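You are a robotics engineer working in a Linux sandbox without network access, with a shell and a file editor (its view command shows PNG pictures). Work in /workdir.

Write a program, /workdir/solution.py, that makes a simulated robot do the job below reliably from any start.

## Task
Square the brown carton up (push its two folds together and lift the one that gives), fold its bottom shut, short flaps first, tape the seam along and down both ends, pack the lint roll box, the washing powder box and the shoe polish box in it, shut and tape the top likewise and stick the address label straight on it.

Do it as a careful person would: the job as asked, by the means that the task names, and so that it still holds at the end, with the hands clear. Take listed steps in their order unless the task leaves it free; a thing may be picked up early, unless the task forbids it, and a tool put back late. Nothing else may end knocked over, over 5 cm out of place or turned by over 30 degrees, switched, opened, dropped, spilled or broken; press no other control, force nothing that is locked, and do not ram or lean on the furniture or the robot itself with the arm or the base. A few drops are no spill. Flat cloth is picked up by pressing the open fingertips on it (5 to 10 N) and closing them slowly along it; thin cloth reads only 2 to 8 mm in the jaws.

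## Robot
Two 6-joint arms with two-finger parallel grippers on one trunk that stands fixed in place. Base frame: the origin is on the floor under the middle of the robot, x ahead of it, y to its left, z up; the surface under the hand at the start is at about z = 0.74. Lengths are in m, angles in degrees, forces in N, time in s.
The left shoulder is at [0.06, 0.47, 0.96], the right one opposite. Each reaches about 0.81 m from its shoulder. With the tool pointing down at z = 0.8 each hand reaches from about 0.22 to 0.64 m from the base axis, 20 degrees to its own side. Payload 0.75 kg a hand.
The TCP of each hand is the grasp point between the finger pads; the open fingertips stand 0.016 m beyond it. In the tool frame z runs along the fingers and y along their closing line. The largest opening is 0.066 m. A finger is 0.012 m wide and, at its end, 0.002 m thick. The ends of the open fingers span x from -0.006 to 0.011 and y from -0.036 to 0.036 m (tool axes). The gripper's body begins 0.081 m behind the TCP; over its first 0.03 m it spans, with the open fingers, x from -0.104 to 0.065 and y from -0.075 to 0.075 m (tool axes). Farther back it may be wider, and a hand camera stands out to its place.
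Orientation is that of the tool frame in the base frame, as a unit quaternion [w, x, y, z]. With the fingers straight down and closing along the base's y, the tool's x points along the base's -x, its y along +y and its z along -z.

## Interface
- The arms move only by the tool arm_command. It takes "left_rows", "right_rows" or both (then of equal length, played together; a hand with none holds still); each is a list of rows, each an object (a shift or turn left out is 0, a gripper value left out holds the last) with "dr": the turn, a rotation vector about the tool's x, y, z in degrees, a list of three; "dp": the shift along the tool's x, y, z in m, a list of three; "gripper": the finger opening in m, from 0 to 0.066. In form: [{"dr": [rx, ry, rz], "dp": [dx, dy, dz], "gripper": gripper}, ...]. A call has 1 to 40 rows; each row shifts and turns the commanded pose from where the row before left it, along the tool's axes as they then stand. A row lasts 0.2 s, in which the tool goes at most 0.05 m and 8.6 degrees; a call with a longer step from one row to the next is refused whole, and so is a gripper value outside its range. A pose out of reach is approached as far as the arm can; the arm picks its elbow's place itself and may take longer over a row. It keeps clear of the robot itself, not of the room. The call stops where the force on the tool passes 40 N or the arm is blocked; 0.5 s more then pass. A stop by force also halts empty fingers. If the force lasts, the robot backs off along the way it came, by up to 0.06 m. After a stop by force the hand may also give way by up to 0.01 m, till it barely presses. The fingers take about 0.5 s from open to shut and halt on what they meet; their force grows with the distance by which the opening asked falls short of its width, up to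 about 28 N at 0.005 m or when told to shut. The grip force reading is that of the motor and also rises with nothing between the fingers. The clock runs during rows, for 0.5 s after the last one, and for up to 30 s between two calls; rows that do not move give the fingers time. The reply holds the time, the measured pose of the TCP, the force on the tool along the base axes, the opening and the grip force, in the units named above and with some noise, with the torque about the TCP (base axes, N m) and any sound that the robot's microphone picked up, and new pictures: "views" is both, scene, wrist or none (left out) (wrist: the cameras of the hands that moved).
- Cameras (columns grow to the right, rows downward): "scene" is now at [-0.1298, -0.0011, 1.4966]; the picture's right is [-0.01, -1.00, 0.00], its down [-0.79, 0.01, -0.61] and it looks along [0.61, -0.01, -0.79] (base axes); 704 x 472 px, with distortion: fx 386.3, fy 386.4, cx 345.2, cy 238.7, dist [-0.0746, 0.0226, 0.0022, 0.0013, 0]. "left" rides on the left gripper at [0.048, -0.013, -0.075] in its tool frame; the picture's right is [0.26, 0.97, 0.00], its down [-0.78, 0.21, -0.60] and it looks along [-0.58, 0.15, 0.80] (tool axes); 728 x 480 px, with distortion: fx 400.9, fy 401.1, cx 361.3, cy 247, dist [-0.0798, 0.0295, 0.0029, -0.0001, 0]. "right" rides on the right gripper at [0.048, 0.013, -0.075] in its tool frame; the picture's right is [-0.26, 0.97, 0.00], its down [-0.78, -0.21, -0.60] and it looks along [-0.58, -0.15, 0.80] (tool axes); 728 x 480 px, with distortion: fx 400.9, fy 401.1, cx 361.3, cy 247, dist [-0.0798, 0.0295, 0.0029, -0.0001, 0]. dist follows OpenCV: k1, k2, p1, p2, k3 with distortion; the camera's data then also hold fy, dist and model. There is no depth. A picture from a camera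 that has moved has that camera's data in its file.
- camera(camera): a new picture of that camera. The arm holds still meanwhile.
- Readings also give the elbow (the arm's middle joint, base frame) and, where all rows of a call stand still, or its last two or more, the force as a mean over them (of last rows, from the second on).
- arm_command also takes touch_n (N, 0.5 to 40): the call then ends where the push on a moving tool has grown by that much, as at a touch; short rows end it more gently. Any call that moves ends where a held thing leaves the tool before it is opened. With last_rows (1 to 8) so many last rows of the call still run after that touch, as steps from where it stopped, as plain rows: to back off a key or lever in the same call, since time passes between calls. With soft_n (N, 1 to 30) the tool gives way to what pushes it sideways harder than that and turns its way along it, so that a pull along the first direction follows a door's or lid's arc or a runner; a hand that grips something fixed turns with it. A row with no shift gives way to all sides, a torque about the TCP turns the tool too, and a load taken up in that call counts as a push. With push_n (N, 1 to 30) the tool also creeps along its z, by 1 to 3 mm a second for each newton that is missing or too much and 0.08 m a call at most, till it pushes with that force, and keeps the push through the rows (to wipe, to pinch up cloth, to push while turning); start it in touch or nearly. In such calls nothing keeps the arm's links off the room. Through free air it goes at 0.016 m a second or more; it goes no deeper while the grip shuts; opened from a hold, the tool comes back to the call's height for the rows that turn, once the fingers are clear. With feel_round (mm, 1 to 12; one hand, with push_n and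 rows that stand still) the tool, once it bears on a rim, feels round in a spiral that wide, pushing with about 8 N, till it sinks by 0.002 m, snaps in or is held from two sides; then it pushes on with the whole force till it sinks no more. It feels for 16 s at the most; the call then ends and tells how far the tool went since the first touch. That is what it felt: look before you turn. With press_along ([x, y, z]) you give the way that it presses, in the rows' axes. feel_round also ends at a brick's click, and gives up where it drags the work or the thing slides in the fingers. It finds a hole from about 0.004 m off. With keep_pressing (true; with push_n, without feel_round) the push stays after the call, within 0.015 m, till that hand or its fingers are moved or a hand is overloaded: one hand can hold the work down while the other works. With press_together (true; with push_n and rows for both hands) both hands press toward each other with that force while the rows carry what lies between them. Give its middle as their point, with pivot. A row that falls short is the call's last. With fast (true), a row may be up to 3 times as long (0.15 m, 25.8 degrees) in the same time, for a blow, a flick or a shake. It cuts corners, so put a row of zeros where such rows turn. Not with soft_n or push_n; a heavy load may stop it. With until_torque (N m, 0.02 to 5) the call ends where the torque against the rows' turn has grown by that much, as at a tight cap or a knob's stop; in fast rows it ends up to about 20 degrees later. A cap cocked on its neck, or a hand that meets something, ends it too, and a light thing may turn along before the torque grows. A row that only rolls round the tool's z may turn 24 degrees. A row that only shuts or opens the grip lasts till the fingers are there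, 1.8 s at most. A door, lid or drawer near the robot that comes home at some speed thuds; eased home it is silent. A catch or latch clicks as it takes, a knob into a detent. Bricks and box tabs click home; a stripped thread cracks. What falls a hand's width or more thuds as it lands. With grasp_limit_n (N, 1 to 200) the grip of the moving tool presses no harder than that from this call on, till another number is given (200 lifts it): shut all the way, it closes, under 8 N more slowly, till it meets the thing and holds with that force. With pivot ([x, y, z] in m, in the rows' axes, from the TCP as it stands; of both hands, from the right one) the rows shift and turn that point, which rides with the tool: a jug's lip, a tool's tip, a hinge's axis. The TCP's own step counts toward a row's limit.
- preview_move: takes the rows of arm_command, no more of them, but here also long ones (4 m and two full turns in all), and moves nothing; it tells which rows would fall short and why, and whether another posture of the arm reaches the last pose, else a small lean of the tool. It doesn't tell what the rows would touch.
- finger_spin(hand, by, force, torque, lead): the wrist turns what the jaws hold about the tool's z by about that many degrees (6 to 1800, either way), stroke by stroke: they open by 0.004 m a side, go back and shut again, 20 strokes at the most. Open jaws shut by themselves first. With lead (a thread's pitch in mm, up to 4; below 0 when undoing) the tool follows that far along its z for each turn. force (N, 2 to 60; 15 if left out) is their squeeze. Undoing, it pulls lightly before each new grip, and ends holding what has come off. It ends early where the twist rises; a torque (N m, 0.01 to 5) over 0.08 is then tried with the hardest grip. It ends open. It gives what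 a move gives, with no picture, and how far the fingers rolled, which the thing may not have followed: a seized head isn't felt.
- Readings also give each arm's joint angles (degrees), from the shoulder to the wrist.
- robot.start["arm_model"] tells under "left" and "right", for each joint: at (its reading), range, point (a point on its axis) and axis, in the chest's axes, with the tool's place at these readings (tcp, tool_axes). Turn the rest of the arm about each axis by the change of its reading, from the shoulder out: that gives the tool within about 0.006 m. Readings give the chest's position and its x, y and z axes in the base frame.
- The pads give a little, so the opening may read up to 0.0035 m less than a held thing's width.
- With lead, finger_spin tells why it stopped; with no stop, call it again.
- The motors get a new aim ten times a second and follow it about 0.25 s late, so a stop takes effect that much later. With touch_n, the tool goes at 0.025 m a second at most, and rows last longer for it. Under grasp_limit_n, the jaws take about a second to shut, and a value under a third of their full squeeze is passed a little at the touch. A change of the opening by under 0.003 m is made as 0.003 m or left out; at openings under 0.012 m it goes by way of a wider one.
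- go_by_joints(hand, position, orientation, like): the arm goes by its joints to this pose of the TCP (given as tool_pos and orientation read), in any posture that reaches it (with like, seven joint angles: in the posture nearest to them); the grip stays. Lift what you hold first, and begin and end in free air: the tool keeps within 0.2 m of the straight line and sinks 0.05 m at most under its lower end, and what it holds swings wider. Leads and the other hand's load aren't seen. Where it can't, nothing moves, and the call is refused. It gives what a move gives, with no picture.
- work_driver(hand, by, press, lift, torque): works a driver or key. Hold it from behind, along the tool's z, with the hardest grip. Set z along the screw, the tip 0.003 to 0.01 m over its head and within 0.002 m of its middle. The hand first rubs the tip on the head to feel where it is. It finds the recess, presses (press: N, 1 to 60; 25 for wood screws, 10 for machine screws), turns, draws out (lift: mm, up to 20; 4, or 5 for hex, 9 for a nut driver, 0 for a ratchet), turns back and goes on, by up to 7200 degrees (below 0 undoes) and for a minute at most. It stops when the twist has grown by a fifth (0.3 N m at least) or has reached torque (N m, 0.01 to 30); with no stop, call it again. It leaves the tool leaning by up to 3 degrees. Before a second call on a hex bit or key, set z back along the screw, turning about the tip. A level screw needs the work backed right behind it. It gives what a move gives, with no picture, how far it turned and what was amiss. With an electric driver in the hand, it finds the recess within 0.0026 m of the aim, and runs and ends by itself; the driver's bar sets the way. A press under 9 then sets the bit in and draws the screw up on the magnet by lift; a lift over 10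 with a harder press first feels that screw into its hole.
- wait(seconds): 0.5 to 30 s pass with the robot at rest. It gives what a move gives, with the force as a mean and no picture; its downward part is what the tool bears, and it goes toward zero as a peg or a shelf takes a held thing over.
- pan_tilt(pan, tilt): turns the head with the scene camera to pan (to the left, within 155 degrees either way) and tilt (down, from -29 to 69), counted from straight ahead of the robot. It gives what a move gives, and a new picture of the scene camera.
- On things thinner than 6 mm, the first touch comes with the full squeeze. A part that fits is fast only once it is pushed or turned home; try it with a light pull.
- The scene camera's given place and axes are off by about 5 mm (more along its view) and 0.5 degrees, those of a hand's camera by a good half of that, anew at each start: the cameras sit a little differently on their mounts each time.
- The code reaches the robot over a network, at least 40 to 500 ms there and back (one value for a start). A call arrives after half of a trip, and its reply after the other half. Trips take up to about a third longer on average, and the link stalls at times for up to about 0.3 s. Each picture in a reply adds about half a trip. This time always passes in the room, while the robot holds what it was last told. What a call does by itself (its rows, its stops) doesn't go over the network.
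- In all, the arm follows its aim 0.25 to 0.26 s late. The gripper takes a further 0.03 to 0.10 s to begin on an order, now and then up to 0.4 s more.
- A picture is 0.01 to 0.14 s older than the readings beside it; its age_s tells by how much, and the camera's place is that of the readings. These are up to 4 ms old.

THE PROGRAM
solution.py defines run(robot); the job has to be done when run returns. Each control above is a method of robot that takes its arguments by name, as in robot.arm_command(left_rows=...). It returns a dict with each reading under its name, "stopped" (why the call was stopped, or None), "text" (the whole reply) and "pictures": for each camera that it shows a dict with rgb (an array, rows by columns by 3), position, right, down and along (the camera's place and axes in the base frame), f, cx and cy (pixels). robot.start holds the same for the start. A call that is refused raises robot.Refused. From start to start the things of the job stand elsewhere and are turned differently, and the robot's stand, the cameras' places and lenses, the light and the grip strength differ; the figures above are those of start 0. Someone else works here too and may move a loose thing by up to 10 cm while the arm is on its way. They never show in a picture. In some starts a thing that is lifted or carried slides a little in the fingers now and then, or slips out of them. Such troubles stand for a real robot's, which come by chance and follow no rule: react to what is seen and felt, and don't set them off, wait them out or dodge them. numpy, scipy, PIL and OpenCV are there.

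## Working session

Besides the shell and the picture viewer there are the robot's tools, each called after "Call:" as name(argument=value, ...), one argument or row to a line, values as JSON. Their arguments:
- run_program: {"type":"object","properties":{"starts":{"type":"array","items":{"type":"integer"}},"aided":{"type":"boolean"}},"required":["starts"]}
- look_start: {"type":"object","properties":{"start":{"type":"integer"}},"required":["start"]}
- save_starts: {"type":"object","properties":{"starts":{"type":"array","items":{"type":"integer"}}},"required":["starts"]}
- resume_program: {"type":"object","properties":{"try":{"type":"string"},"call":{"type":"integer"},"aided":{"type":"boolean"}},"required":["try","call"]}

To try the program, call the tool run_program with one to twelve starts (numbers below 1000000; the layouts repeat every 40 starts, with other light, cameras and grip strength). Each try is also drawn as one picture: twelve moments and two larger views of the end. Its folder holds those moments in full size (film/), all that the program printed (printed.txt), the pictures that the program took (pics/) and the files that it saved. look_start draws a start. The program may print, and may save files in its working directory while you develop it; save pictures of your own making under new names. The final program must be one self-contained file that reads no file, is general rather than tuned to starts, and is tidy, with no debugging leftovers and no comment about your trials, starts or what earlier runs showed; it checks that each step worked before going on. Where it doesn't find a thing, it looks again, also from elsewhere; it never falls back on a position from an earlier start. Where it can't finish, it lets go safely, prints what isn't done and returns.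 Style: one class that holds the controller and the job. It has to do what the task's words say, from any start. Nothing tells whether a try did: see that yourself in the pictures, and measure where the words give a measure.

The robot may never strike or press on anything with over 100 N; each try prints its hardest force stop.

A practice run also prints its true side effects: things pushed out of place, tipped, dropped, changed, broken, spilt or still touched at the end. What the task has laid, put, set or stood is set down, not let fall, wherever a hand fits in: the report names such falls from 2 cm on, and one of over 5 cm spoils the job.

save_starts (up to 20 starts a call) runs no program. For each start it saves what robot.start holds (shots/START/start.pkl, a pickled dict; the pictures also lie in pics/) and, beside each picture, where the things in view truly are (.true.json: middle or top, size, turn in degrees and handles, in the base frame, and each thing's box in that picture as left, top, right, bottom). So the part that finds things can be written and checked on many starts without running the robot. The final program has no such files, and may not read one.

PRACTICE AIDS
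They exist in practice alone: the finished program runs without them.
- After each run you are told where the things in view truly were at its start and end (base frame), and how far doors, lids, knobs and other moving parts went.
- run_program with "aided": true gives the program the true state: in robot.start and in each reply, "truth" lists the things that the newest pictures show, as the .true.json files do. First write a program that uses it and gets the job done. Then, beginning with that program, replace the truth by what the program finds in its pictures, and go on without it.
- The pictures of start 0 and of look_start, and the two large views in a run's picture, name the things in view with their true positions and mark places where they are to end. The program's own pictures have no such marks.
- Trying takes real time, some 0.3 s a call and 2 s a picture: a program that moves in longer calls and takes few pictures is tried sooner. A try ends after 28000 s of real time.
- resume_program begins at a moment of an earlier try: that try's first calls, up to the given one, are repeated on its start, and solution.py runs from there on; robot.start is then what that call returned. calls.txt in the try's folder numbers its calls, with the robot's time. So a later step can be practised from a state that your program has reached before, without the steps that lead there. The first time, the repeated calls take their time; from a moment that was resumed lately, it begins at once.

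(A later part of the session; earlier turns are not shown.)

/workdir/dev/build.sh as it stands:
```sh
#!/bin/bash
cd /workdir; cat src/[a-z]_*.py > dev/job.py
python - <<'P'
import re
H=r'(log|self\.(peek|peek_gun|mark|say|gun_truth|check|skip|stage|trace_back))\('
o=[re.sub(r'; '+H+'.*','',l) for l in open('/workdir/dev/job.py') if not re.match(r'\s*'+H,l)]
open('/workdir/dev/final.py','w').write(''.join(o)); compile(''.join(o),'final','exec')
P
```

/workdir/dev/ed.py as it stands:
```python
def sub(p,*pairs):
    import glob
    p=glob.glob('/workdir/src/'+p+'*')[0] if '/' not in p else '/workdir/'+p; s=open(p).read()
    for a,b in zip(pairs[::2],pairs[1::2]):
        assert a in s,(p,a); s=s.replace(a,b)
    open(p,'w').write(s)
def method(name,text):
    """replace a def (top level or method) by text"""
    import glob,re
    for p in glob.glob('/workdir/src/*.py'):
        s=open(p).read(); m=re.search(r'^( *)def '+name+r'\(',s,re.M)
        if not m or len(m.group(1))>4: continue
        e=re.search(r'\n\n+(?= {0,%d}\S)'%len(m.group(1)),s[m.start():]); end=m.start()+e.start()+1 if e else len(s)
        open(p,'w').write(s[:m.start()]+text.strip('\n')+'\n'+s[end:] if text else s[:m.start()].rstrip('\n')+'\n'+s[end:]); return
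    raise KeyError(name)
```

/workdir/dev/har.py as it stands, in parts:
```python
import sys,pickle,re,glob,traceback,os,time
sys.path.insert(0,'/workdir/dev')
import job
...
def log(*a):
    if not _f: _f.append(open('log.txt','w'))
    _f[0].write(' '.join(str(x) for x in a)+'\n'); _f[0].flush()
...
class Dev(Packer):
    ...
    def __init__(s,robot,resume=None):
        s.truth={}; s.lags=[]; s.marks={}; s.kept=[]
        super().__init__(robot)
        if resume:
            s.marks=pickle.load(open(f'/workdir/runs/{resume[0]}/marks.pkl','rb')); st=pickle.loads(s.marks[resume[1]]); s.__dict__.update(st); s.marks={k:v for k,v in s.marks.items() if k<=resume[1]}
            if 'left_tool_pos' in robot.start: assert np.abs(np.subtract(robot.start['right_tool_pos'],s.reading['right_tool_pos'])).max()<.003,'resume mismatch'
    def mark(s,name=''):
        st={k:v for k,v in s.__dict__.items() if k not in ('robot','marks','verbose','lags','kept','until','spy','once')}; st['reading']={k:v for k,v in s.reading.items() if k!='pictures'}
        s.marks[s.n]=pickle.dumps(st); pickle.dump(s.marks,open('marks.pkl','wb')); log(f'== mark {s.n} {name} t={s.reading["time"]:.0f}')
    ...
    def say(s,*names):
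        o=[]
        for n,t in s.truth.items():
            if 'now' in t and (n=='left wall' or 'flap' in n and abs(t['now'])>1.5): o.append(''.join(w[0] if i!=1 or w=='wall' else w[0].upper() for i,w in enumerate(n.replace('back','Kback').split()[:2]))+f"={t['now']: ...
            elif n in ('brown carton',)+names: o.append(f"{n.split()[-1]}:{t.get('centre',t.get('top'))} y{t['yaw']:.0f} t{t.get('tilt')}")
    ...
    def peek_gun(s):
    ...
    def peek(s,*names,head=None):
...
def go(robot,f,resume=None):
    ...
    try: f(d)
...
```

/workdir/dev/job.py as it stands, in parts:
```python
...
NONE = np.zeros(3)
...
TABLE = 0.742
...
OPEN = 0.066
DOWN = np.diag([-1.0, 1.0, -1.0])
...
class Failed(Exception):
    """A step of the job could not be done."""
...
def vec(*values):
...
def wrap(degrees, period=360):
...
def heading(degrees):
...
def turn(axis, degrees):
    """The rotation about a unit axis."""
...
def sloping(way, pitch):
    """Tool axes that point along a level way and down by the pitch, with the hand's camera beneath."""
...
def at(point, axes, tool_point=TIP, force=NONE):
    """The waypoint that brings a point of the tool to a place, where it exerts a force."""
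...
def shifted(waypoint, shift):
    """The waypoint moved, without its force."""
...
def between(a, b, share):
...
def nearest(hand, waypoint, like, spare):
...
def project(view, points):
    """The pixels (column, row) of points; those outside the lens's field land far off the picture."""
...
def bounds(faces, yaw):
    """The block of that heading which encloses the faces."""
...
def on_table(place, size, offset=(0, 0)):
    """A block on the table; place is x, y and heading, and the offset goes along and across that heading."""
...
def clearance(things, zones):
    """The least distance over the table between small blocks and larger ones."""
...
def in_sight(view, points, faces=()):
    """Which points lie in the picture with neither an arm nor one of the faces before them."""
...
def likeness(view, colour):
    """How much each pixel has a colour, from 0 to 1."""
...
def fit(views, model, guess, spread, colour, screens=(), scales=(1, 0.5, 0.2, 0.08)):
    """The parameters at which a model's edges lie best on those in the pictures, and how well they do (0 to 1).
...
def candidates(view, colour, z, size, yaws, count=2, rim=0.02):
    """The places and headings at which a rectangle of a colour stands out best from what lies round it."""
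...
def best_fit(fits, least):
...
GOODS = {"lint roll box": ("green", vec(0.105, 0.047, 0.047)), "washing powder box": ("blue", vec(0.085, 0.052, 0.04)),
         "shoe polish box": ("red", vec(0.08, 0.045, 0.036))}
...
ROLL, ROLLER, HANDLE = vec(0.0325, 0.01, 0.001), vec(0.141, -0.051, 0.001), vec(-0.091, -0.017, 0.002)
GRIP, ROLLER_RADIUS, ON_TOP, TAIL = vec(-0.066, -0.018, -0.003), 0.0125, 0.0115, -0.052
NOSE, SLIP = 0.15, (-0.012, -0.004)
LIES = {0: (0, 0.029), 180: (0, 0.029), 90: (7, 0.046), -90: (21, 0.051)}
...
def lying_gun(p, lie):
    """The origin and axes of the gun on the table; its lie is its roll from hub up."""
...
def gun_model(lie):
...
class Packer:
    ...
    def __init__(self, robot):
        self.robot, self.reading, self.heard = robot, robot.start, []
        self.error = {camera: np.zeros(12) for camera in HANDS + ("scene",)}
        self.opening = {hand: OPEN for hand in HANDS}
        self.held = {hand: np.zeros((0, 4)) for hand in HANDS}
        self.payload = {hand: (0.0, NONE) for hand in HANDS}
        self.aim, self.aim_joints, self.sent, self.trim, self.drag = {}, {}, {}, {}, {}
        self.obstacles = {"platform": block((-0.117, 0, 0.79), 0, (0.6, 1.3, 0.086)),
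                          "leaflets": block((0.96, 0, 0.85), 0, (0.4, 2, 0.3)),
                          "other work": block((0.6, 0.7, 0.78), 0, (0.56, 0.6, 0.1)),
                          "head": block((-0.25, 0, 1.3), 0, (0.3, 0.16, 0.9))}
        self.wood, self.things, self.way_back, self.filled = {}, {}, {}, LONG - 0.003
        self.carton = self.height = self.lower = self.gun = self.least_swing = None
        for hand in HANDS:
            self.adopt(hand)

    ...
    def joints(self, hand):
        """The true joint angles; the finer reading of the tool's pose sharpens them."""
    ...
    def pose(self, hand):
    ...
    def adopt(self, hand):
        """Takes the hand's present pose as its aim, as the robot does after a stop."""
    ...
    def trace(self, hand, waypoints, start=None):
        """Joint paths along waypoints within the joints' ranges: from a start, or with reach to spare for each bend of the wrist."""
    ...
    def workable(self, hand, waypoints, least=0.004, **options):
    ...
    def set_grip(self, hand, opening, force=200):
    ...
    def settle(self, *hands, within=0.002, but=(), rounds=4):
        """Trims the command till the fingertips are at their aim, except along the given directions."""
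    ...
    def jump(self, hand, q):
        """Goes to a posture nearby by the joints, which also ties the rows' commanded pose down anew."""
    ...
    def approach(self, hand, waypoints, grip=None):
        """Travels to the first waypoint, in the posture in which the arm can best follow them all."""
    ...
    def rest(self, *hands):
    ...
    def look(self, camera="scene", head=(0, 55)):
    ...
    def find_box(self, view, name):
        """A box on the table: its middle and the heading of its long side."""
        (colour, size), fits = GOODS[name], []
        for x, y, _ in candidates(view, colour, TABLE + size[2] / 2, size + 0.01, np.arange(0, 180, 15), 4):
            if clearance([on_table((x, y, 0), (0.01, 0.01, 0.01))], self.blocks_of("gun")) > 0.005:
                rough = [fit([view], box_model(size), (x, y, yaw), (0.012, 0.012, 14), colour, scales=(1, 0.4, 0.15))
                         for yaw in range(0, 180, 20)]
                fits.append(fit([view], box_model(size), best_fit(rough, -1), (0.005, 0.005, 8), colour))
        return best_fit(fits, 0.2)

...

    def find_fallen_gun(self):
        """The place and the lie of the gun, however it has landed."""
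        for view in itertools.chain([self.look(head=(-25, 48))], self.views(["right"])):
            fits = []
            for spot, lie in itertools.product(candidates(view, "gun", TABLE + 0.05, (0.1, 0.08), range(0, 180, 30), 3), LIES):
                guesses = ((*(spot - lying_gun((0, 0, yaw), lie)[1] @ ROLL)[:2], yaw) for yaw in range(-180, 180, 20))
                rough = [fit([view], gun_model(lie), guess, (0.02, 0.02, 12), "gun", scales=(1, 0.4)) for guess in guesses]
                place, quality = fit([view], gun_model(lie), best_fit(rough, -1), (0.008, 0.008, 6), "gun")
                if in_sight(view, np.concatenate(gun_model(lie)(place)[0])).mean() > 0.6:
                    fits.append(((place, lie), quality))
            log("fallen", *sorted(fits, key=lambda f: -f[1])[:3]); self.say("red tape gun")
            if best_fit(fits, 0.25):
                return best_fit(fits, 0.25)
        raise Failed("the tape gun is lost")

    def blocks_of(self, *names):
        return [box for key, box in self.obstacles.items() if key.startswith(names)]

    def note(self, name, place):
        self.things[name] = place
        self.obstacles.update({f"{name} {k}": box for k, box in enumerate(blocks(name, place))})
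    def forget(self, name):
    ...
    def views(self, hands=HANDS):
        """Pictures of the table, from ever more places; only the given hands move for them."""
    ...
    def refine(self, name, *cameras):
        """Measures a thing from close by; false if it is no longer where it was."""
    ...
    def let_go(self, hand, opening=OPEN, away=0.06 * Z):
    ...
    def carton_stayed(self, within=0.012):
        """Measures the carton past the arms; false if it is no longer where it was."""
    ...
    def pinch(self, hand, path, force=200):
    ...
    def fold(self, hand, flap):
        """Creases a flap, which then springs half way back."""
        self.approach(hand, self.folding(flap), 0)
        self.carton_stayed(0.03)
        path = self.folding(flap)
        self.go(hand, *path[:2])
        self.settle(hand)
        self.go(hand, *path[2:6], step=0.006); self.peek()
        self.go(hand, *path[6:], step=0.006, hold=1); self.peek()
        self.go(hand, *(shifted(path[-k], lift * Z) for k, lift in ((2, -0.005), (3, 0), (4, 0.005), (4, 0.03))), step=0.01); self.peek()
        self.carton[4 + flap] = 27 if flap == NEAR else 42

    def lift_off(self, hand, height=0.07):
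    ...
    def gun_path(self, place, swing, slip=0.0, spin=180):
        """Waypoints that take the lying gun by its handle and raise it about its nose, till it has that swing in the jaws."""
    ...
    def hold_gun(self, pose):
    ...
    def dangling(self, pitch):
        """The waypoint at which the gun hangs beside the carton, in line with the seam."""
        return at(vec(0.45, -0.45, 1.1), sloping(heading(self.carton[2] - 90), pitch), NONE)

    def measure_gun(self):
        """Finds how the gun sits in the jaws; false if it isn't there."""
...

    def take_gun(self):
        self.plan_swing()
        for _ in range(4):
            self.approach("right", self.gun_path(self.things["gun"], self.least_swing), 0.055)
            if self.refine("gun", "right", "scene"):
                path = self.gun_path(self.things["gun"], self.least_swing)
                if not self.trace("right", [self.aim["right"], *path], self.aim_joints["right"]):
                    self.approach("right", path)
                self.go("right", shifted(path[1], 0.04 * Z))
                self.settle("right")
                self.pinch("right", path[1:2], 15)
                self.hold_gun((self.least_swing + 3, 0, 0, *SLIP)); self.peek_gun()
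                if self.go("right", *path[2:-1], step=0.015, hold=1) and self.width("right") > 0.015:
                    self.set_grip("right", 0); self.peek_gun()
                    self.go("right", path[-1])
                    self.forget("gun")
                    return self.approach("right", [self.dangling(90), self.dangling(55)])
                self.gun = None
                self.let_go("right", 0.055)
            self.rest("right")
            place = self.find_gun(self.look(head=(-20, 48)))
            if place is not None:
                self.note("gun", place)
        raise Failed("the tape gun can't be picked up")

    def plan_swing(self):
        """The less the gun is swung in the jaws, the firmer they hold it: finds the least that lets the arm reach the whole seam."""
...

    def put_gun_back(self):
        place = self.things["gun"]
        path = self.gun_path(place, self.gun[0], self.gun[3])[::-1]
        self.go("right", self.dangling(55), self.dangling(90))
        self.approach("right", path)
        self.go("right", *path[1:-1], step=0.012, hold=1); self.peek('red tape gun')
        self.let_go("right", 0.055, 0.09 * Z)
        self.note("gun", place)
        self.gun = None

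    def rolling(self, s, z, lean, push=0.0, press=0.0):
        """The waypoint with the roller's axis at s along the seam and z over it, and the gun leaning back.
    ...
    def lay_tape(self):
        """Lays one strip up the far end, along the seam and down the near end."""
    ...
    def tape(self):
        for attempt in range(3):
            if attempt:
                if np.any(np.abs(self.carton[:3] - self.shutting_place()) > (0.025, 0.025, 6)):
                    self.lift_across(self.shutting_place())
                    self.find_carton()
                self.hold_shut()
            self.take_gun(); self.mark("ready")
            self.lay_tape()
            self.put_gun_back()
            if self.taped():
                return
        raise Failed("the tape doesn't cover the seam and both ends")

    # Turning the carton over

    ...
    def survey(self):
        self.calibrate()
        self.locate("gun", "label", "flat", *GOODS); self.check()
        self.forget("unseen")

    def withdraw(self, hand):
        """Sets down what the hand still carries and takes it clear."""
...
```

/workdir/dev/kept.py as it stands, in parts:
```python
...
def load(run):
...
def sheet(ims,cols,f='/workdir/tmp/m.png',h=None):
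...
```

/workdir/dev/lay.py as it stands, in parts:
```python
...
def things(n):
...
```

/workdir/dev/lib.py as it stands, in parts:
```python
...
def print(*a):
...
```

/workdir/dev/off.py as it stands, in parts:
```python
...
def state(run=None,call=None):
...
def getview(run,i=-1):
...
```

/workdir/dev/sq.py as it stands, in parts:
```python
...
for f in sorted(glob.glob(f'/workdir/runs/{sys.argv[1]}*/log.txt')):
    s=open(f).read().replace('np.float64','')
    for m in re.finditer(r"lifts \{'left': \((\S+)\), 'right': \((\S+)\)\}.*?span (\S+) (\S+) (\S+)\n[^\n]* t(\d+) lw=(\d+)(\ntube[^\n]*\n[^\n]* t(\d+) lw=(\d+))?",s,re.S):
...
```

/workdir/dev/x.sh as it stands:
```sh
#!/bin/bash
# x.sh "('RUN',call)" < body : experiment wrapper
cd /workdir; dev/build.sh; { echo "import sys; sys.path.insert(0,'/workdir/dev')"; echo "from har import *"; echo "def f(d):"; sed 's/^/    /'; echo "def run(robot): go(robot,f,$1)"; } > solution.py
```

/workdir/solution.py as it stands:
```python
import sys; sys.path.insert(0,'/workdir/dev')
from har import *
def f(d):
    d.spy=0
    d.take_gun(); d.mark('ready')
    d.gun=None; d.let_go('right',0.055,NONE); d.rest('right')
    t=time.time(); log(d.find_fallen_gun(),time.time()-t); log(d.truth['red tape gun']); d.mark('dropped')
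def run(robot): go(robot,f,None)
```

View /workdir/tmp/m.png

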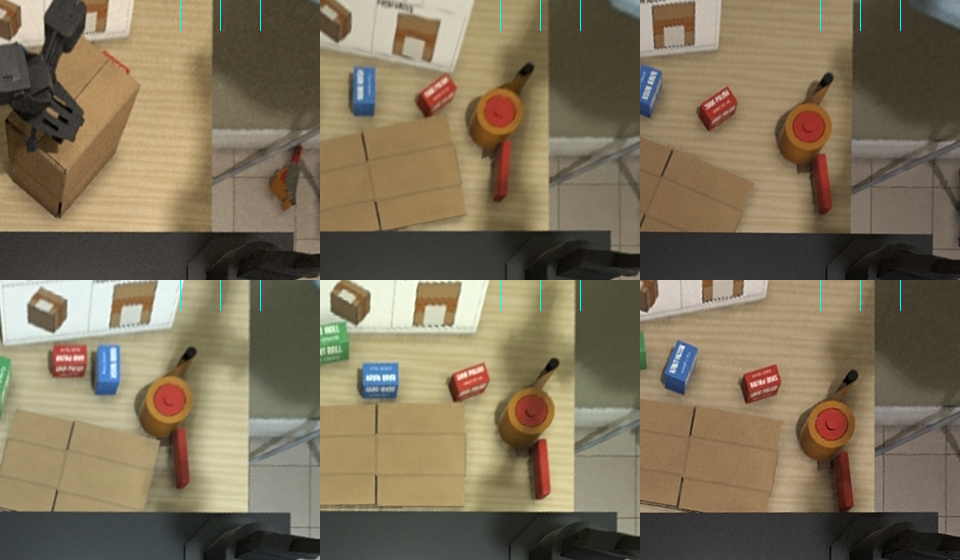

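```bash
cd /workdir; cat > tmp/e1.py <<'E'
import sys; sys.path.insert(0,'/workdir/dev')
from ed import *
sub('i_','vec(0.45, -0.45, 1.1)','vec(0.47, -0.37, 1.12)')
method('find_fallen_gun','''
    def find_fallen_gun(self):
        """The place and the lie of the gun, however it has landed."""
        for view in itertools.chain([self.look(head=(-25, 48))], self.views(["right"])):
            fits, spots = [], candidates(view, "gun", TABLE + 0.05, (0.1, 0.08), range(0, 180, 30), 3)
            for spot, lie in itertools.product((spot for spot in spots if self.apart(spot, *GOODS)), LIES):
                guesses = ((*(spot - lying_gun((0, 0, yaw), lie)[1] @ ROLL)[:2], yaw) for yaw in range(-180, 180, 20))
                rough = [fit([view], gun_model(lie), guess, (0.02, 0.02, 12), "gun", scales=(1, 0.4)) for guess in guesses]
                place, quality = fit([view], gun_model(lie), best_fit(rough, -1), (0.008, 0.008, 6), "gun")
                if in_sight(view, np.concatenate(gun_model(lie)(place)[0])).mean() > 0.6:
                    fits.append(((place, lie), quality))
            log("fallen", *sorted(fits, key=lambda f: -f[1])[:3]); self.say("red tape gun")
            if best_fit(fits, 0.25):
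                return best_fit(fits, 0.25)
        raise Failed("the tape gun is lost")

    def apart(self, spot, *names):
        """Whether a spot on the table lies outside the named things."""
        return clearance([on_table(spot, (0.01, 0.01, 0.01))], self.blocks_of(*names)) > 0.005
''')
sub('e_','''            if clearance([on_table((x, y, 0), (0.01, 0.01, 0.01))], self.blocks_of("gun")) > 0.005:''','''            if self.apart((x, y, 0), "gun"):''')
method('take_gun','''
    def raise_gun(self, path, swing):
        """Takes the gun up along a path; false if it doesn't come."""
        if not self.trace("right", [self.aim["right"], *path], self.aim_joints["right"]):
            self.approach("right", path)
        self.go("right", shifted(path[1], 0.04 * Z))
        self.settle("right")
        self.pinch("right", path[1:2], 15)
        self.hold_gun((swing + 3, 0, 0, *SLIP)); self.peek_gun()
        if not self.go("right", *path[2:-1], step=0.015, hold=1):
            self.lay_gun(path[1::-1])
            return False
        self.set_grip("right", 0); self.peek_gun()
        self.go("right", path[-1])
        self.forget("gun"); self.mark("raised")
        return True

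    def lay_gun(self, path):
        self.go("right", *path[:-1], step=0.012, hold=1); self.peek('red tape gun')
        self.gun = None
        self.let_go("right", 0.055, 0.09 * Z)

    def take_gun(self):
        """Picks the gun up and brings it to the far end of the seam."""
        self.plan_swing()
        for _ in range(5):
            with contextlib.suppress(GunDropped):
                self.approach("right", self.gun_path(self.things["gun"], self.least_swing), 0.055)
                if self.refine("gun", "right", "scene") and self.raise_gun(self.gun_path(self.things["gun"], self.least_swing), self.least_swing):
                    self.approach("right", [self.dangling(90), self.dangling(55)])
                    self.carton_stayed(0.03)
                    self.go("right", self.dangling(55), self.rolling(-0.16, 0.035, 15), hold=2)
                    if self.measure_gun():
                        return
                    self.put_gun_back()
            self.restore_gun()
        raise Failed("the tape gun can't be picked up")

    def topple_gun(self, place, lie):
        """Tips the gun from its edge onto a side."""
        origin, axes = lying_gun(place, lie)
        along, handle = heading(place[2]), origin + axes @ GRIP
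        for way in (-np.sign(lie), np.sign(lie)):
            edge = vec(*place[:2], TABLE) + 0.024 * way * heading(place[2] - 90)
            arc = [at(edge + tip @ (handle - edge), tip @ turn(Z, wrap(place[2], 180)) @ DOWN, NONE)
                   for tip in (turn(along, way * angle) for angle in (0, 15, 30, 48))]
            if self.workable("right", [shifted(arc[0], 0.1 * Z), *arc], 0, opening=0.03, ignore=["gun"], fingers=False):
                self.approach("right", [shifted(arc[0], 0.1 * Z), *arc], OPEN)
                self.pinch("right", arc[:1], 15)
                self.go("right", *arc[1:], step=0.006, hold=1)
                return self.let_go("right", away=0.1 * Z)
        raise Failed("the fallen tape gun is out of reach")

    def bring_gun_home(self, place, lie):
        """Raises the gun till it hangs straight from the hand, and lays it down in its own place with its hub up."""
        place = place + (lie > 0) * 2 * GRIP[1] * heading(place[2] - 90)
        for spin in (180, 0):
            up, down = self.gun_path(place, 0, 0, spin), self.gun_path(self.gun_home, 0, SLIP[0], spin + lie)[::-1]
            if self.workable("right", up, 0, opening=0.055, ignore=["gun"], fingers=False) and self.trace("right", down):
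                self.approach("right", up, 0.055)
                if self.raise_gun(up, 0):
                    self.approach("right", down)
                    self.lay_gun(down)
                return
        raise Failed("the fallen tape gun is out of reach")

    def restore_gun(self):
        """Sees to it that the gun lies in its own place with its hub up."""
        for _ in range(6):
            self.let_go("right", 0.055, 0.03 * Z)
            self.rest("right")
            self.forget("gun")
            place, lie = self.find_fallen_gun()
            if lie == 0 and np.all(np.abs(place - self.gun_home) < (0.022, 0.022, 12)):
                return self.note("gun", place)
            self.obstacles["gun"] = bounds(gun_model(lie)(place)[0], place[2])
            with contextlib.suppress(GunDropped):
                (self.topple_gun if lie % 180 else self.bring_gun_home)(place, lie)
        raise Failed("the tape gun doesn't get back to its place")
''')
method('put_gun_back','''
    def put_gun_back(self):
        path = self.gun_path(self.gun_home, self.gun[0], self.gun[3])[::-1]
        self.go("right", self.dangling(55), self.dangling(90))
        self.approach("right", path)
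        self.lay_gun(path)
        self.note("gun", self.gun_home)
''')
sub('i_','''        self.carton_stayed(0.03)
        self.go("right", self.dangling(55), self.rolling(-0.16, 0.035, 15), hold=2)
        if not self.measure_gun():
            raise Failed("the tape gun is not in the hand")
''','','''            self.lay_tape()
            self.put_gun_back()
''','''            try:
                self.lay_tape()
                self.put_gun_back()
            except GunDropped:
                self.lift_off("left", 0.04)
            self.restore_gun()
''')
sub('l_','''        self.forget("unseen")
''','''        self.forget("unseen")
        self.gun_home = self.things["gun"]
''')
sub('d_','self.gun = self.least_swing = None','self.gun = self.gun_home = self.least_swing = None')
sub('dev/har.py',"            if 'left_tool_pos' in robot.start","            if s.gun_home is None: s.gun_home=s.things['gun']\n            if 'left_tool_pos' in robot.start")
E
python tmp/e1.py; dev/x.sh None <<'E'
d.spy=0
d.plan_swing()
for k,(yaw,roll) in enumerate(((0,0),(0,170),(0,90),(0,-90),(0,0))):
    p=d.gun_path(d.things["gun"], d.least_swing if k in(0,4) else 0)
    d.approach("right", p, 0.055); d.raise_gun(p,31 if k in (0,4) else 0)
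    if roll:
        if roll==170: q=d.gun_path(vec(.46,-.36,12),0,0,0)[::-1]; d.approach('right',q); d.lay_gun(q)
        else:
            w=at(vec(.47,-.37,TABLE+.215),sloping(X,58)@turn(Z,roll),NONE); d.approach('right',[shifted(w,.05*Z),w]); d.go('right',w)
    d.gun=None
    log('--- drop',k); d.restore_gun()
E
```

```text
(no output)
```

Call:
resume_program(
  try="152_start52",
  call=249,
  aided=true,
)

```text
start 52: the program ran to its end; ended at 612 s after 36 calls; force stops 2, the hardest at 41 N; side effects: post carton back bottom is still touched; post carton front bottom is still touched; picture: runs/160_start52/film.png
truly, at the start (base frame, m): lint roll box middle [0.571, 0.127, 0.763], turned -180.0 degrees; brown carton inside top [0.319, 0.12, 0.818], turned -86.0 degrees; washing powder box middle [0.596, -0.016, 0.76], turned -50.0 degrees; shoe polish box middle [0.501, -0.204, 0.758], turned -110.0 degrees; address label middle [0.523, 0.283, 0.815], turned -98.0 degrees; brown carton left wall middle [0.361, 0.158, 0.748], turned to 2.0 degrees (shut 90.0, open 0.0); brown carton left top flap middle [0.446, 0.163, 0.748], turned to 0.0 degrees (shut 90.0, open 0.0); brown carton left bottom flap middle [0.276, 0.152, 0.748], turned to 0.0 degrees (shut 90.0, open 0.0); brown carton back bottom flap middle [0.285, -0.033, 0.751], turned to 0.0 degrees (shut 90.0, open 0.0); brown carton front top flap middle [0.452, 0.129, 0.742], turned to 0.0 degrees (shut 90.0, open 0.0); brown carton front bottom flap middle [0.275, 0.117, 0.742], turned to 0.0 degrees (shut 90.0, open 0.0); label feeder middle [0.548, 0.28, 0.777], turned -98.0 degrees; brown carton back wall middle [0.373, -0.027, 0.751], turned to 178.0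 degrees (shut 90.0, open 0.0); brown carton back top flap middle [0.462, -0.021, 0.751], turned to 0.0 degrees (shut 90.0, open 0.0); twin castor middle [0.505, 0.532, 0.784], turned -90.0 degrees
truly, at the end (base frame, m): brown carton middle [0.341, -0.161, 0.866], turned -40.0 degrees; brown carton inside top [0.39, -0.102, 0.911], turned -40.0 degrees; shoe polish box middle [0.597, -0.217, 0.758], turned 143.0 degrees; address label middle [0.523, 0.283, 0.815], turned -98.0 degrees; brown carton left bottom flap middle [0.334, -0.055, 0.913], turned to 89.7 degrees (shut 90.0, open 0.0); brown carton front bottom flap middle [0.365, -0.132, 0.918], turned to 89.1 degrees (shut 90.0, open 0.0); brown carton back bottom flap middle [0.415, -0.073, 0.917], turned to 89.4 degrees (shut 90.0, open 0.0); brown carton left wall middle [0.304, -0.031, 0.866], turned to 89.8 degrees (shut 90.0, open 0.0); brown carton back wall middle [0.44, -0.043, 0.866], turned to 90.2 degrees (shut 90.0, open 0.0); brown carton right bottom flap middle [0.447, -0.15, 0.907], turned to 99.5 degrees (shut 90.0, open 0.0); brown carton left top flap middle [0.304, -0.031, 0.781], turned to 0.0 degrees (shut 90.0, open 0.0); brown carton right wall middle [0.476, -0.174, 0.866], turned to 89.8 degrees (shut 90.0, open 0.0); brown carton front top flap middle [0.34, -0.162, 0.778], turned to -2.0 degrees (shut 90.0, open 0.0); red tape gun middle [0.441, -0.272, 0.767], turned 19.0 degrees; label feeder middle [0.548, 0.28, 0.777], turned -98.0 degrees; leaflet middle [0.78, -0.049, 0.873], turned -84.0 degrees
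truly, parts that move: brown carton left wall turns from 90 (shut) to 0 (open) degrees: 2 at the start, 2 to 89.8 on the way, 89.8 at the end; brown carton left top flap turns from 90 (shut) to 0 (open) degrees: 0 at the start, 0 to 0 on the way, 0 at the end; brown carton left bottom flap turns from 90 (shut) to 0 (open) degrees: 0 at the start, 0 to 90 on the way, 89.7 at the end; brown carton back bottom flap turns from 90 (shut) to 0 (open) degrees: 0 at the start, 0 to 90.3 on the way, 89.4 at the end; brown carton front top flap turns from 90 (shut) to 0 (open) degrees: 0 at the start, -6.3 to 0.5 on the way, -2 at the end; brown carton front bottom flap turns from 90 (shut) to 0 (open) degrees: 0 at the start, 0 to 90.4 on the way, 89.1 at the end; brown carton back wall turns from 90 (shut) to 0 (open) degrees: 178 at the start, 90.2 to 178 on the way, 90.2 at the end; brown carton back top flap turns from 90 (shut) to 0 (open) degrees: 0 at the start, 0 to 7.2 on the way, 7.2 at the end
```

```bash
cd /workdir; tail -42 runs/160*/log.txt | sed -E 's/ q\[[^]]*\]//g; s/np.float64//g; s/array//g; s/T .*gun:/gun:/; s/ lB=.*//; s/([0-9]\.[0-9]{3})[0-9]+/\1/g; s/  +/ /g' | cut -c1-200
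```

```text
resumed /workdir/runs/152_start52/log.txt 249
least swing 31
pinch 0.021
== mark 262 raised t=556
--- drop 0
fallen
#267 gun:[0.441, -0.272, 0.767] y19 t176
fallen
#268 gun:[0.441, -0.272, 0.767] y19 t176
fallen
#269 gun:[0.441, -0.272, 0.767] y19 t176
fallen
#270 gun:[0.441, -0.272, 0.767] y19 t176
fallen
#271 gun:[0.441, -0.272, 0.767] y19 t176
fallen
#274 gun:[0.441, -0.272, 0.767] y19 t176
fallen
#277 gun:[0.441, -0.272, 0.767] y19 t176
#280 r [ 0.498 -0.096 1.129] e[ 16 72 -27] F[2 2 5] w0.055 stopped in row 3 (right hand): the force on the tool passed its limit at 41 N (the readings are from after the stop) (hand on the other arm);
astray [ 55.971 18.91 68.38 -52.782 63.784 -119.345] [ 58. 24. 70. -51. 63. -114.]
#282 stopped (right hand): the force on the tool passed its limit at 40 N (the readings are from after the stop) (hand on the other arm); the commanded pos
fallen
#283 gun:[0.441, -0.272, 0.767] y19 t176
 ~~~~~~~~~~~~~^^
 File "/workdir/dev/job.py", line 1783, in restore_gun
 place, lie = self.find_fallen_gun()
 ~~~~~~~~~~~~~~~~~~~~^^
 File "/workdir/dev/job.py", line 1050, in find_fallen_gun
 raise Failed("the tape gun is lost")
job.Failed: the tape gun is lost
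```

```bash
cd /workdir/dev; cat > f1.py <<'E'
from off import *
ims=[]
for i in (0,4,5,6):
    v,t,c=getview('160_start52',i); im=v['rgb'].copy(); L=likeness(v,'gun'); 
    print(i,v['camera'],candidates(v, "gun", TABLE + 0.05, (0.1, 0.08), range(0, 180, 30), 3))
    if v['camera']=='scene':
        u=project(v,vec(.44,-.27,.77)).astype(int); im=cv2.resize(im[u[1]-80:u[1]+80,u[0]-120:u[0]+120],None,fx=3,fy=3,interpolation=cv2.INTER_CUBIC)
        if i==4: im=cv2.resize(np.uint8(np.dstack([L]*3)*255)[u[1]-80:u[1]+80,u[0]-120:u[0]+120],None,fx=3,fy=3)
    ims.append(im)
sheet(ims,2,h=300)
E
python f1.py
```

```text
0 scene []
4 scene []
5 right []
6 right []
```

View /workdir/tmp/m.png

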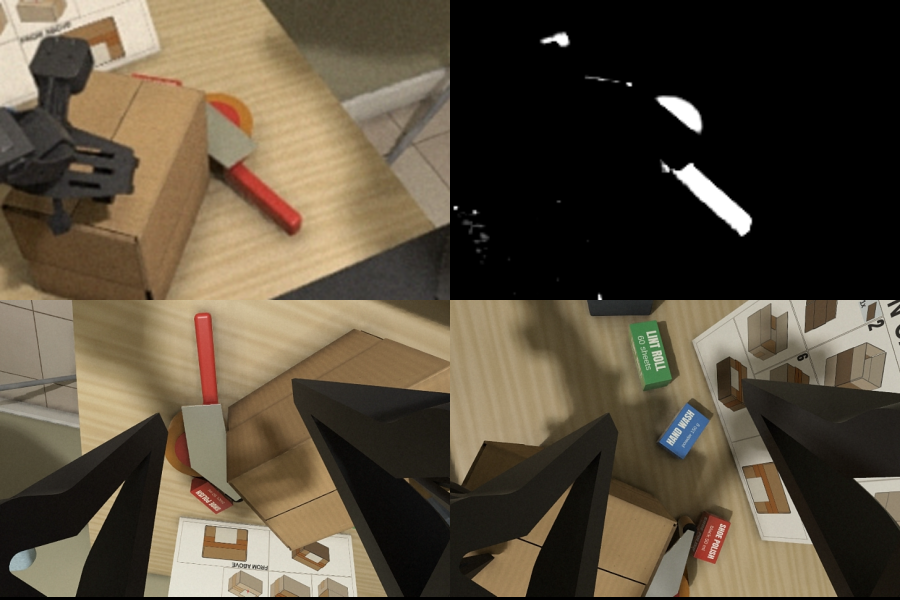

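```bash
cd /workdir/dev; sed -n 296,304p ../runs/152_start52/calls.txt; cat > f1.py <<'E'
from off import *
k=state('152_start52',302); print(k.reading['text'][:900]); print(k.pose('right')[0],k.pose('right')[1][:,2],k.things['gun'])
for w in k.gun_path(k.things['gun'],35.5,-.009)[::-1]: print(w[0],w[1][:,2])
E
python f1.py | grep -v left_; sed -n 648,655p ../runs/142_start45/calls.txt
```

```text
296 634.1 s arm_command
297 641.0 s arm_command
298 644.1 s arm_command
299 648.5 s arm_command
300 653.2 s arm_command
301 654.3 s go_by_joints
302 658.2 s arm_command
303 659.9 s arm_command
304 661.0 s arm_command
time: 658.2
right_tool_pos: [0.4936, -0.3648, 0.9148]
right_orientation: [0.004, 0.995, -0.076, 0.068]
right_force: [-1.3, 0.3, -0.3]
right_moment: [0.04, -0.03, -0.03]
right_width: 0.0
right_finger_force: 24.0
right_joint angles: [15.0, 17.0, 0.0, 95.9, -3.6, 59.9, -154.7]
right_elbow: [0.2, -0.4323, 1.2289]
right joints allow a turn about the tool's z of: [330.0, -20.0]
chest position: [0.0001, 0.0002, 0.9599]
chest axes: [[1.0, 0.0, 0.0], [0.0, 1.0, 0.0], [0.0, 0.0, 1.0]]
head pan, tilt: [-14.9, 45.0]
stopped in row 13 (right hand): the held thing left the tool; the commanded pose is now the measured 
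[ 0.491  -0.3676  0.9152] [ 0.1196 -0.0105 -0.9928] [ 0.4894 -0.3489 -6.9522]
[ 0.4608 -0.3635  1.0427] [ 0.141  -0.0172 -0.9899]
[ 0.5005 -0.3684  0.9227] [ 0.141  -0.0172 -0.9899]
[ 0.4673 -0.3643  0.8916] [ 0.0411 -0.005  -0.9991]
[ 0.4409 -0.3611  0.8544] [-0.0592  0.0072 -0.9982]
[ 0.4225 -0.3589  0.8126] [-0.1588  0.0194 -0.9871]
[ 0.4127 -0.3577  0.768 ] [-0.2569  0.0313 -0.9659]
[ 0.4127 -0.3577  0.848 ] [-0.2569  0.0313 -0.9659]
648 1175.2 s arm_command
649 1178.2 s arm_command
650 1182.1 s arm_command
651 1183.5 s arm_command
652 1185.5 s arm_command
653 1186.7 s arm_command
654 1194.2 s arm_command
655 1195.0 s go_by_joints
```

```bash
cd /workdir; dev/build.sh; cat > solution.py <<'E'
import sys; sys.path.insert(0,'/workdir/dev')
from har import *
def run(robot):
    d=Dev(robot); st=pickle.loads(pickle.load(open('/workdir/runs/152_start52/marks.pkl','rb'))[302]); st.pop('reading'); d.__dict__.update(st)
    try:
        d.adopt('right'); d.hold_gun((35.478,1.937,0.245,-0.009,-0.003)); d.opening['right']=0
        p=d.gun_path(d.things['gun'],d.gun[0],d.gun[3])[::-1]
        d.jump('right',nearest('right',p[0],d.joints('right'),0)); d.peek_gun()
        for w in (between(p[0],p[1],.5),between(p[0],p[1],.9),p[1],between(p[1],p[2],.3),between(p[1],p[2],.6),p[2],p[3],p[4],p[5]):
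            d.go('right',w,step=.012); d.peek_gun()
    except Exception: log(traceback.format_exc()[-300:])
E
```

```text
(no output)
```

Call:
resume_program(
  try="152_start52",
  call=301,
  aided=true,
)

```text
start 52: the program ran to its end; ended at 675 s after 20 calls; force stops 0; side effects: post gun is still touched; picture: runs/161_start52/film.png
truly, at the start (base frame, m): lint roll box middle [0.571, 0.127, 0.763], turned -180.0 degrees; brown carton inside top [0.319, 0.12, 0.818], turned -86.0 degrees; washing powder box middle [0.596, -0.016, 0.76], turned -50.0 degrees; shoe polish box middle [0.501, -0.204, 0.758], turned -110.0 degrees; address label middle [0.523, 0.283, 0.815], turned -98.0 degrees; brown carton left wall middle [0.361, 0.158, 0.748], turned to 2.0 degrees (shut 90.0, open 0.0); brown carton left top flap middle [0.446, 0.163, 0.748], turned to 0.0 degrees (shut 90.0, open 0.0); brown carton left bottom flap middle [0.276, 0.152, 0.748], turned to 0.0 degrees (shut 90.0, open 0.0); brown carton back bottom flap middle [0.285, -0.033, 0.751], turned to 0.0 degrees (shut 90.0, open 0.0); brown carton front top flap middle [0.452, 0.129, 0.742], turned to 0.0 degrees (shut 90.0, open 0.0); brown carton front bottom flap middle [0.275, 0.117, 0.742], turned to 0.0 degrees (shut 90.0, open 0.0); label feeder middle [0.548, 0.28, 0.777], turned -98.0 degrees; brown carton back wall middle [0.373, -0.027, 0.751], turned to 178.0 degrees (shut 90.0, open 0.0); brown carton back top flap middle [0.462, -0.021, 0.751], turned to 0.0 degrees (shut 90.0, open 0.0); twin castor middle [0.505, 0.532, 0.784], turned -90.0 degrees
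truly, at the end (base frame, m): brown carton middle [0.337, -0.166, 0.866], turned -40.0 degrees; lint roll box middle [0.571, 0.127, 0.763], turned -180.0 degrees; brown carton inside top [0.386, -0.107, 0.911], turned -40.0 degrees; washing powder box middle [0.596, -0.016, 0.76], turned -50.0 degrees; shoe polish box middle [0.597, -0.217, 0.758], turned 143.0 degrees; address label middle [0.523, 0.283, 0.815], turned -98.0 degrees; red tape gun middle [0.483, -0.347, 0.771], turned -7.0 degrees; brown carton back bottom flap middle [0.412, -0.078, 0.917], turned to 90.3 degrees (shut 90.0, open 0.0); brown carton left bottom flap middle [0.33, -0.06, 0.913], turned to 90.0 degrees (shut 90.0, open 0.0); brown carton back wall middle [0.436, -0.049, 0.866], turned to 90.3 degrees (shut 90.0, open 0.0); brown carton front bottom flap middle [0.362, -0.137, 0.917], turned to 90.3 degrees (shut 90.0, open 0.0); brown carton left wall middle [0.301, -0.036, 0.866], turned to 89.7 degrees (shut 90.0, open 0.0); brown carton right bottom flap middle [0.444, -0.155, 0.907], turned to 99.5 degrees (shut 90.0, open 0.0); brown carton right top flap middle [0.472, -0.179, 0.782], turned to 0.0 degrees (shut 90.0, open 0.0); brown carton front top flap middle [0.337, -0.166, 0.778], turned to -0.1 degrees (shut 90.0, open 0.0); brown carton right wall middle [0.472, -0.179, 0.866], turned to 89.7 degrees (shut 90.0, open 0.0)
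truly, parts that move: brown carton left wall turns from 90 (shut) to 0 (open) degrees: 2 at the start, 2 to 89.7 on the way, 89.7 at the end; brown carton left top flap turns from 90 (shut) to 0 (open) degrees: 0 at the start, 0 to 0 on the way, 0 at the end; brown carton left bottom flap turns from 90 (shut) to 0 (open) degrees: 0 at the start, 0 to 90 on the way, 90 at the end; brown carton back bottom flap turns from 90 (shut) to 0 (open) degrees: 0 at the start, 0 to 90.3 on the way, 90.3 at the end; brown carton front top flap turns from 90 (shut) to 0 (open) degrees: 0 at the start, -0.2 to 0.5 on the way, -0.1 at the end; brown carton front bottom flap turns from 90 (shut) to 0 (open) degrees: 0 at the start, 0 to 90.3 on the way, 90.3 at the end; brown carton back wall turns from 90 (shut) to 0 (open) degrees: 178 at the start, 90.3 to 178 on the way, 90.3 at the end; brown carton back top flap turns from 90 (shut) to 0 (open) degrees: 0 at the start, 0 to 0 on the way, 0 at the end
```

```bash
cd /workdir; sed -E 's/roller s,t,z.*C \[[^]]*\]//' runs/161*/log.txt | cut -c1-200
```

```text
#304 T gun sw 34.1 play 1.3 grip [-0.01  -0.001 -0.01 ]  -40.0 90 w0.0218 N31 F-0.4,-7.3 e [0 0 4]
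#306 T gun sw 34.5 play 1.9 grip [-0.009 -0.002 -0.009]  -40.0 90 w0.0218 N31 F-0.1,-1.1 e [ 0  0 -1]
#308 T gun sw 34.5 play 1.1 grip [-0.01  -0.002 -0.01 ]  -40.0 90 w0.0218 N31 F-1.1,-1.4 e [ 0  0 -1]
#310 T gun sw 34.5 play 1.1 grip [-0.01  -0.001 -0.009]  -40.0 90 w0.0218 N32 F-0.2,-2.4 e [ 0 -1 -1]
#312 T gun sw 35.7 play 1.2 grip [-0.01  -0.002 -0.009]  -40.0 90 w0.0218 N31 F-2.2,2.8 e [-2  1 -1]
#314 T gun sw 40.6 play 0.5 grip [-0.009 -0.001 -0.008]  -40.0 90 w0.0218 N31 F-0.6,1.8 e [-4  2 -2]
#316 T gun sw 48.6 play -0.5 grip [-0.008 -0.001 -0.006]  -40.0 90 w0.0218 N30 F-1.9,0.7 e [-3  4  0]
#318 T gun sw 65.7 play -0.1 grip [-0.006 -0.001 -0.003]  -40.0 90 w0.0218 N30 F-1.5,1.4 e [-4  2 -3]
#320 T gun sw 84.9 play -0.5 grip [-0.004 -0.001 -0.   ]  -40.0 90 w0.0218 N31 F-1.6,1.1 e [-2  1 -3]
#322 T gun sw 103.7 play -0.6 grip [-0.    -0.001  0.001]  -40.0 90 w0.0218 N31 F1.6,0.2 e [-2  0 -1]
```

```bash
cd /workdir; ls; wc -l src/*.py; cat dev/build.sh; cat dev/full.sh; cat dev/x.sh; cat dev/sum.sh
```

```text
dev
pics
runs
shots
solution.py
src
start0
tmp
   364 src/a_head.py
   193 src/b_see.py
   134 src/c_things.py
   306 src/d_ctrl.py
   103 src/e_look.py
   176 src/f_boxes.py
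   199 src/g_square.py
   193 src/h_flaps.py
   268 src/i_tape.py
   236 src/j_pack.py
    97 src/k_label.py
    51 src/l_job.py
  2320 total
#!/bin/bash
cd /workdir; cat src/[a-z]_*.py > dev/job.py
python - <<'P'
import re
H=r'(log|self\.(peek|peek_gun|mark|say|gun_truth|check|skip|stage|trace_back))\('
o=[re.sub(r'; '+H+'.*','',l) for l in open('/workdir/dev/job.py') if not re.match(r'\s*'+H,l)]
open('/workdir/dev/final.py','w').write(''.join(o)); compile(''.join(o),'final','exec')
P
#!/bin/bash
cd /workdir; dev/build.sh; cat > solution.py <<P
import sys; sys.path.insert(0,'/workdir/dev')
from har import *
def f(d):
    ${2:-pass}
    d.work()
def run(robot): go(robot,f,${1:-None})
P
#!/bin/bash
# x.sh "('RUN',call)" < body : experiment wrapper
cd /workdir; dev/build.sh; { echo "import sys; sys.path.insert(0,'/workdir/dev')"; echo "from har import *"; echo "def f(d):"; sed 's/^/    /'; echo "def run(robot): go(robot,f,$1)"; } > solution.py
#!/bin/bash
# one-line outcome per start of the latest (or given) run
cd /workdir; N=${1:-$(ls runs | sed 's/_.*//' | sort -n | tail -1)}; for r in runs/${N}_*; do echo "--- ${r#runs/} $(grep STAGE $r/log.txt | awk '{printf "%s ",$3}')"; grep -A1 -E '^Stopped|Error' $r/log.txt | sed 's/Not done.*//' | cut -c1-200; grep -E '^tape|thud|stop by|blocked|FAILED' $r/log.txt | sed -E 's/ [lr] \[.*\]//' | cut -c1-120; done
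```

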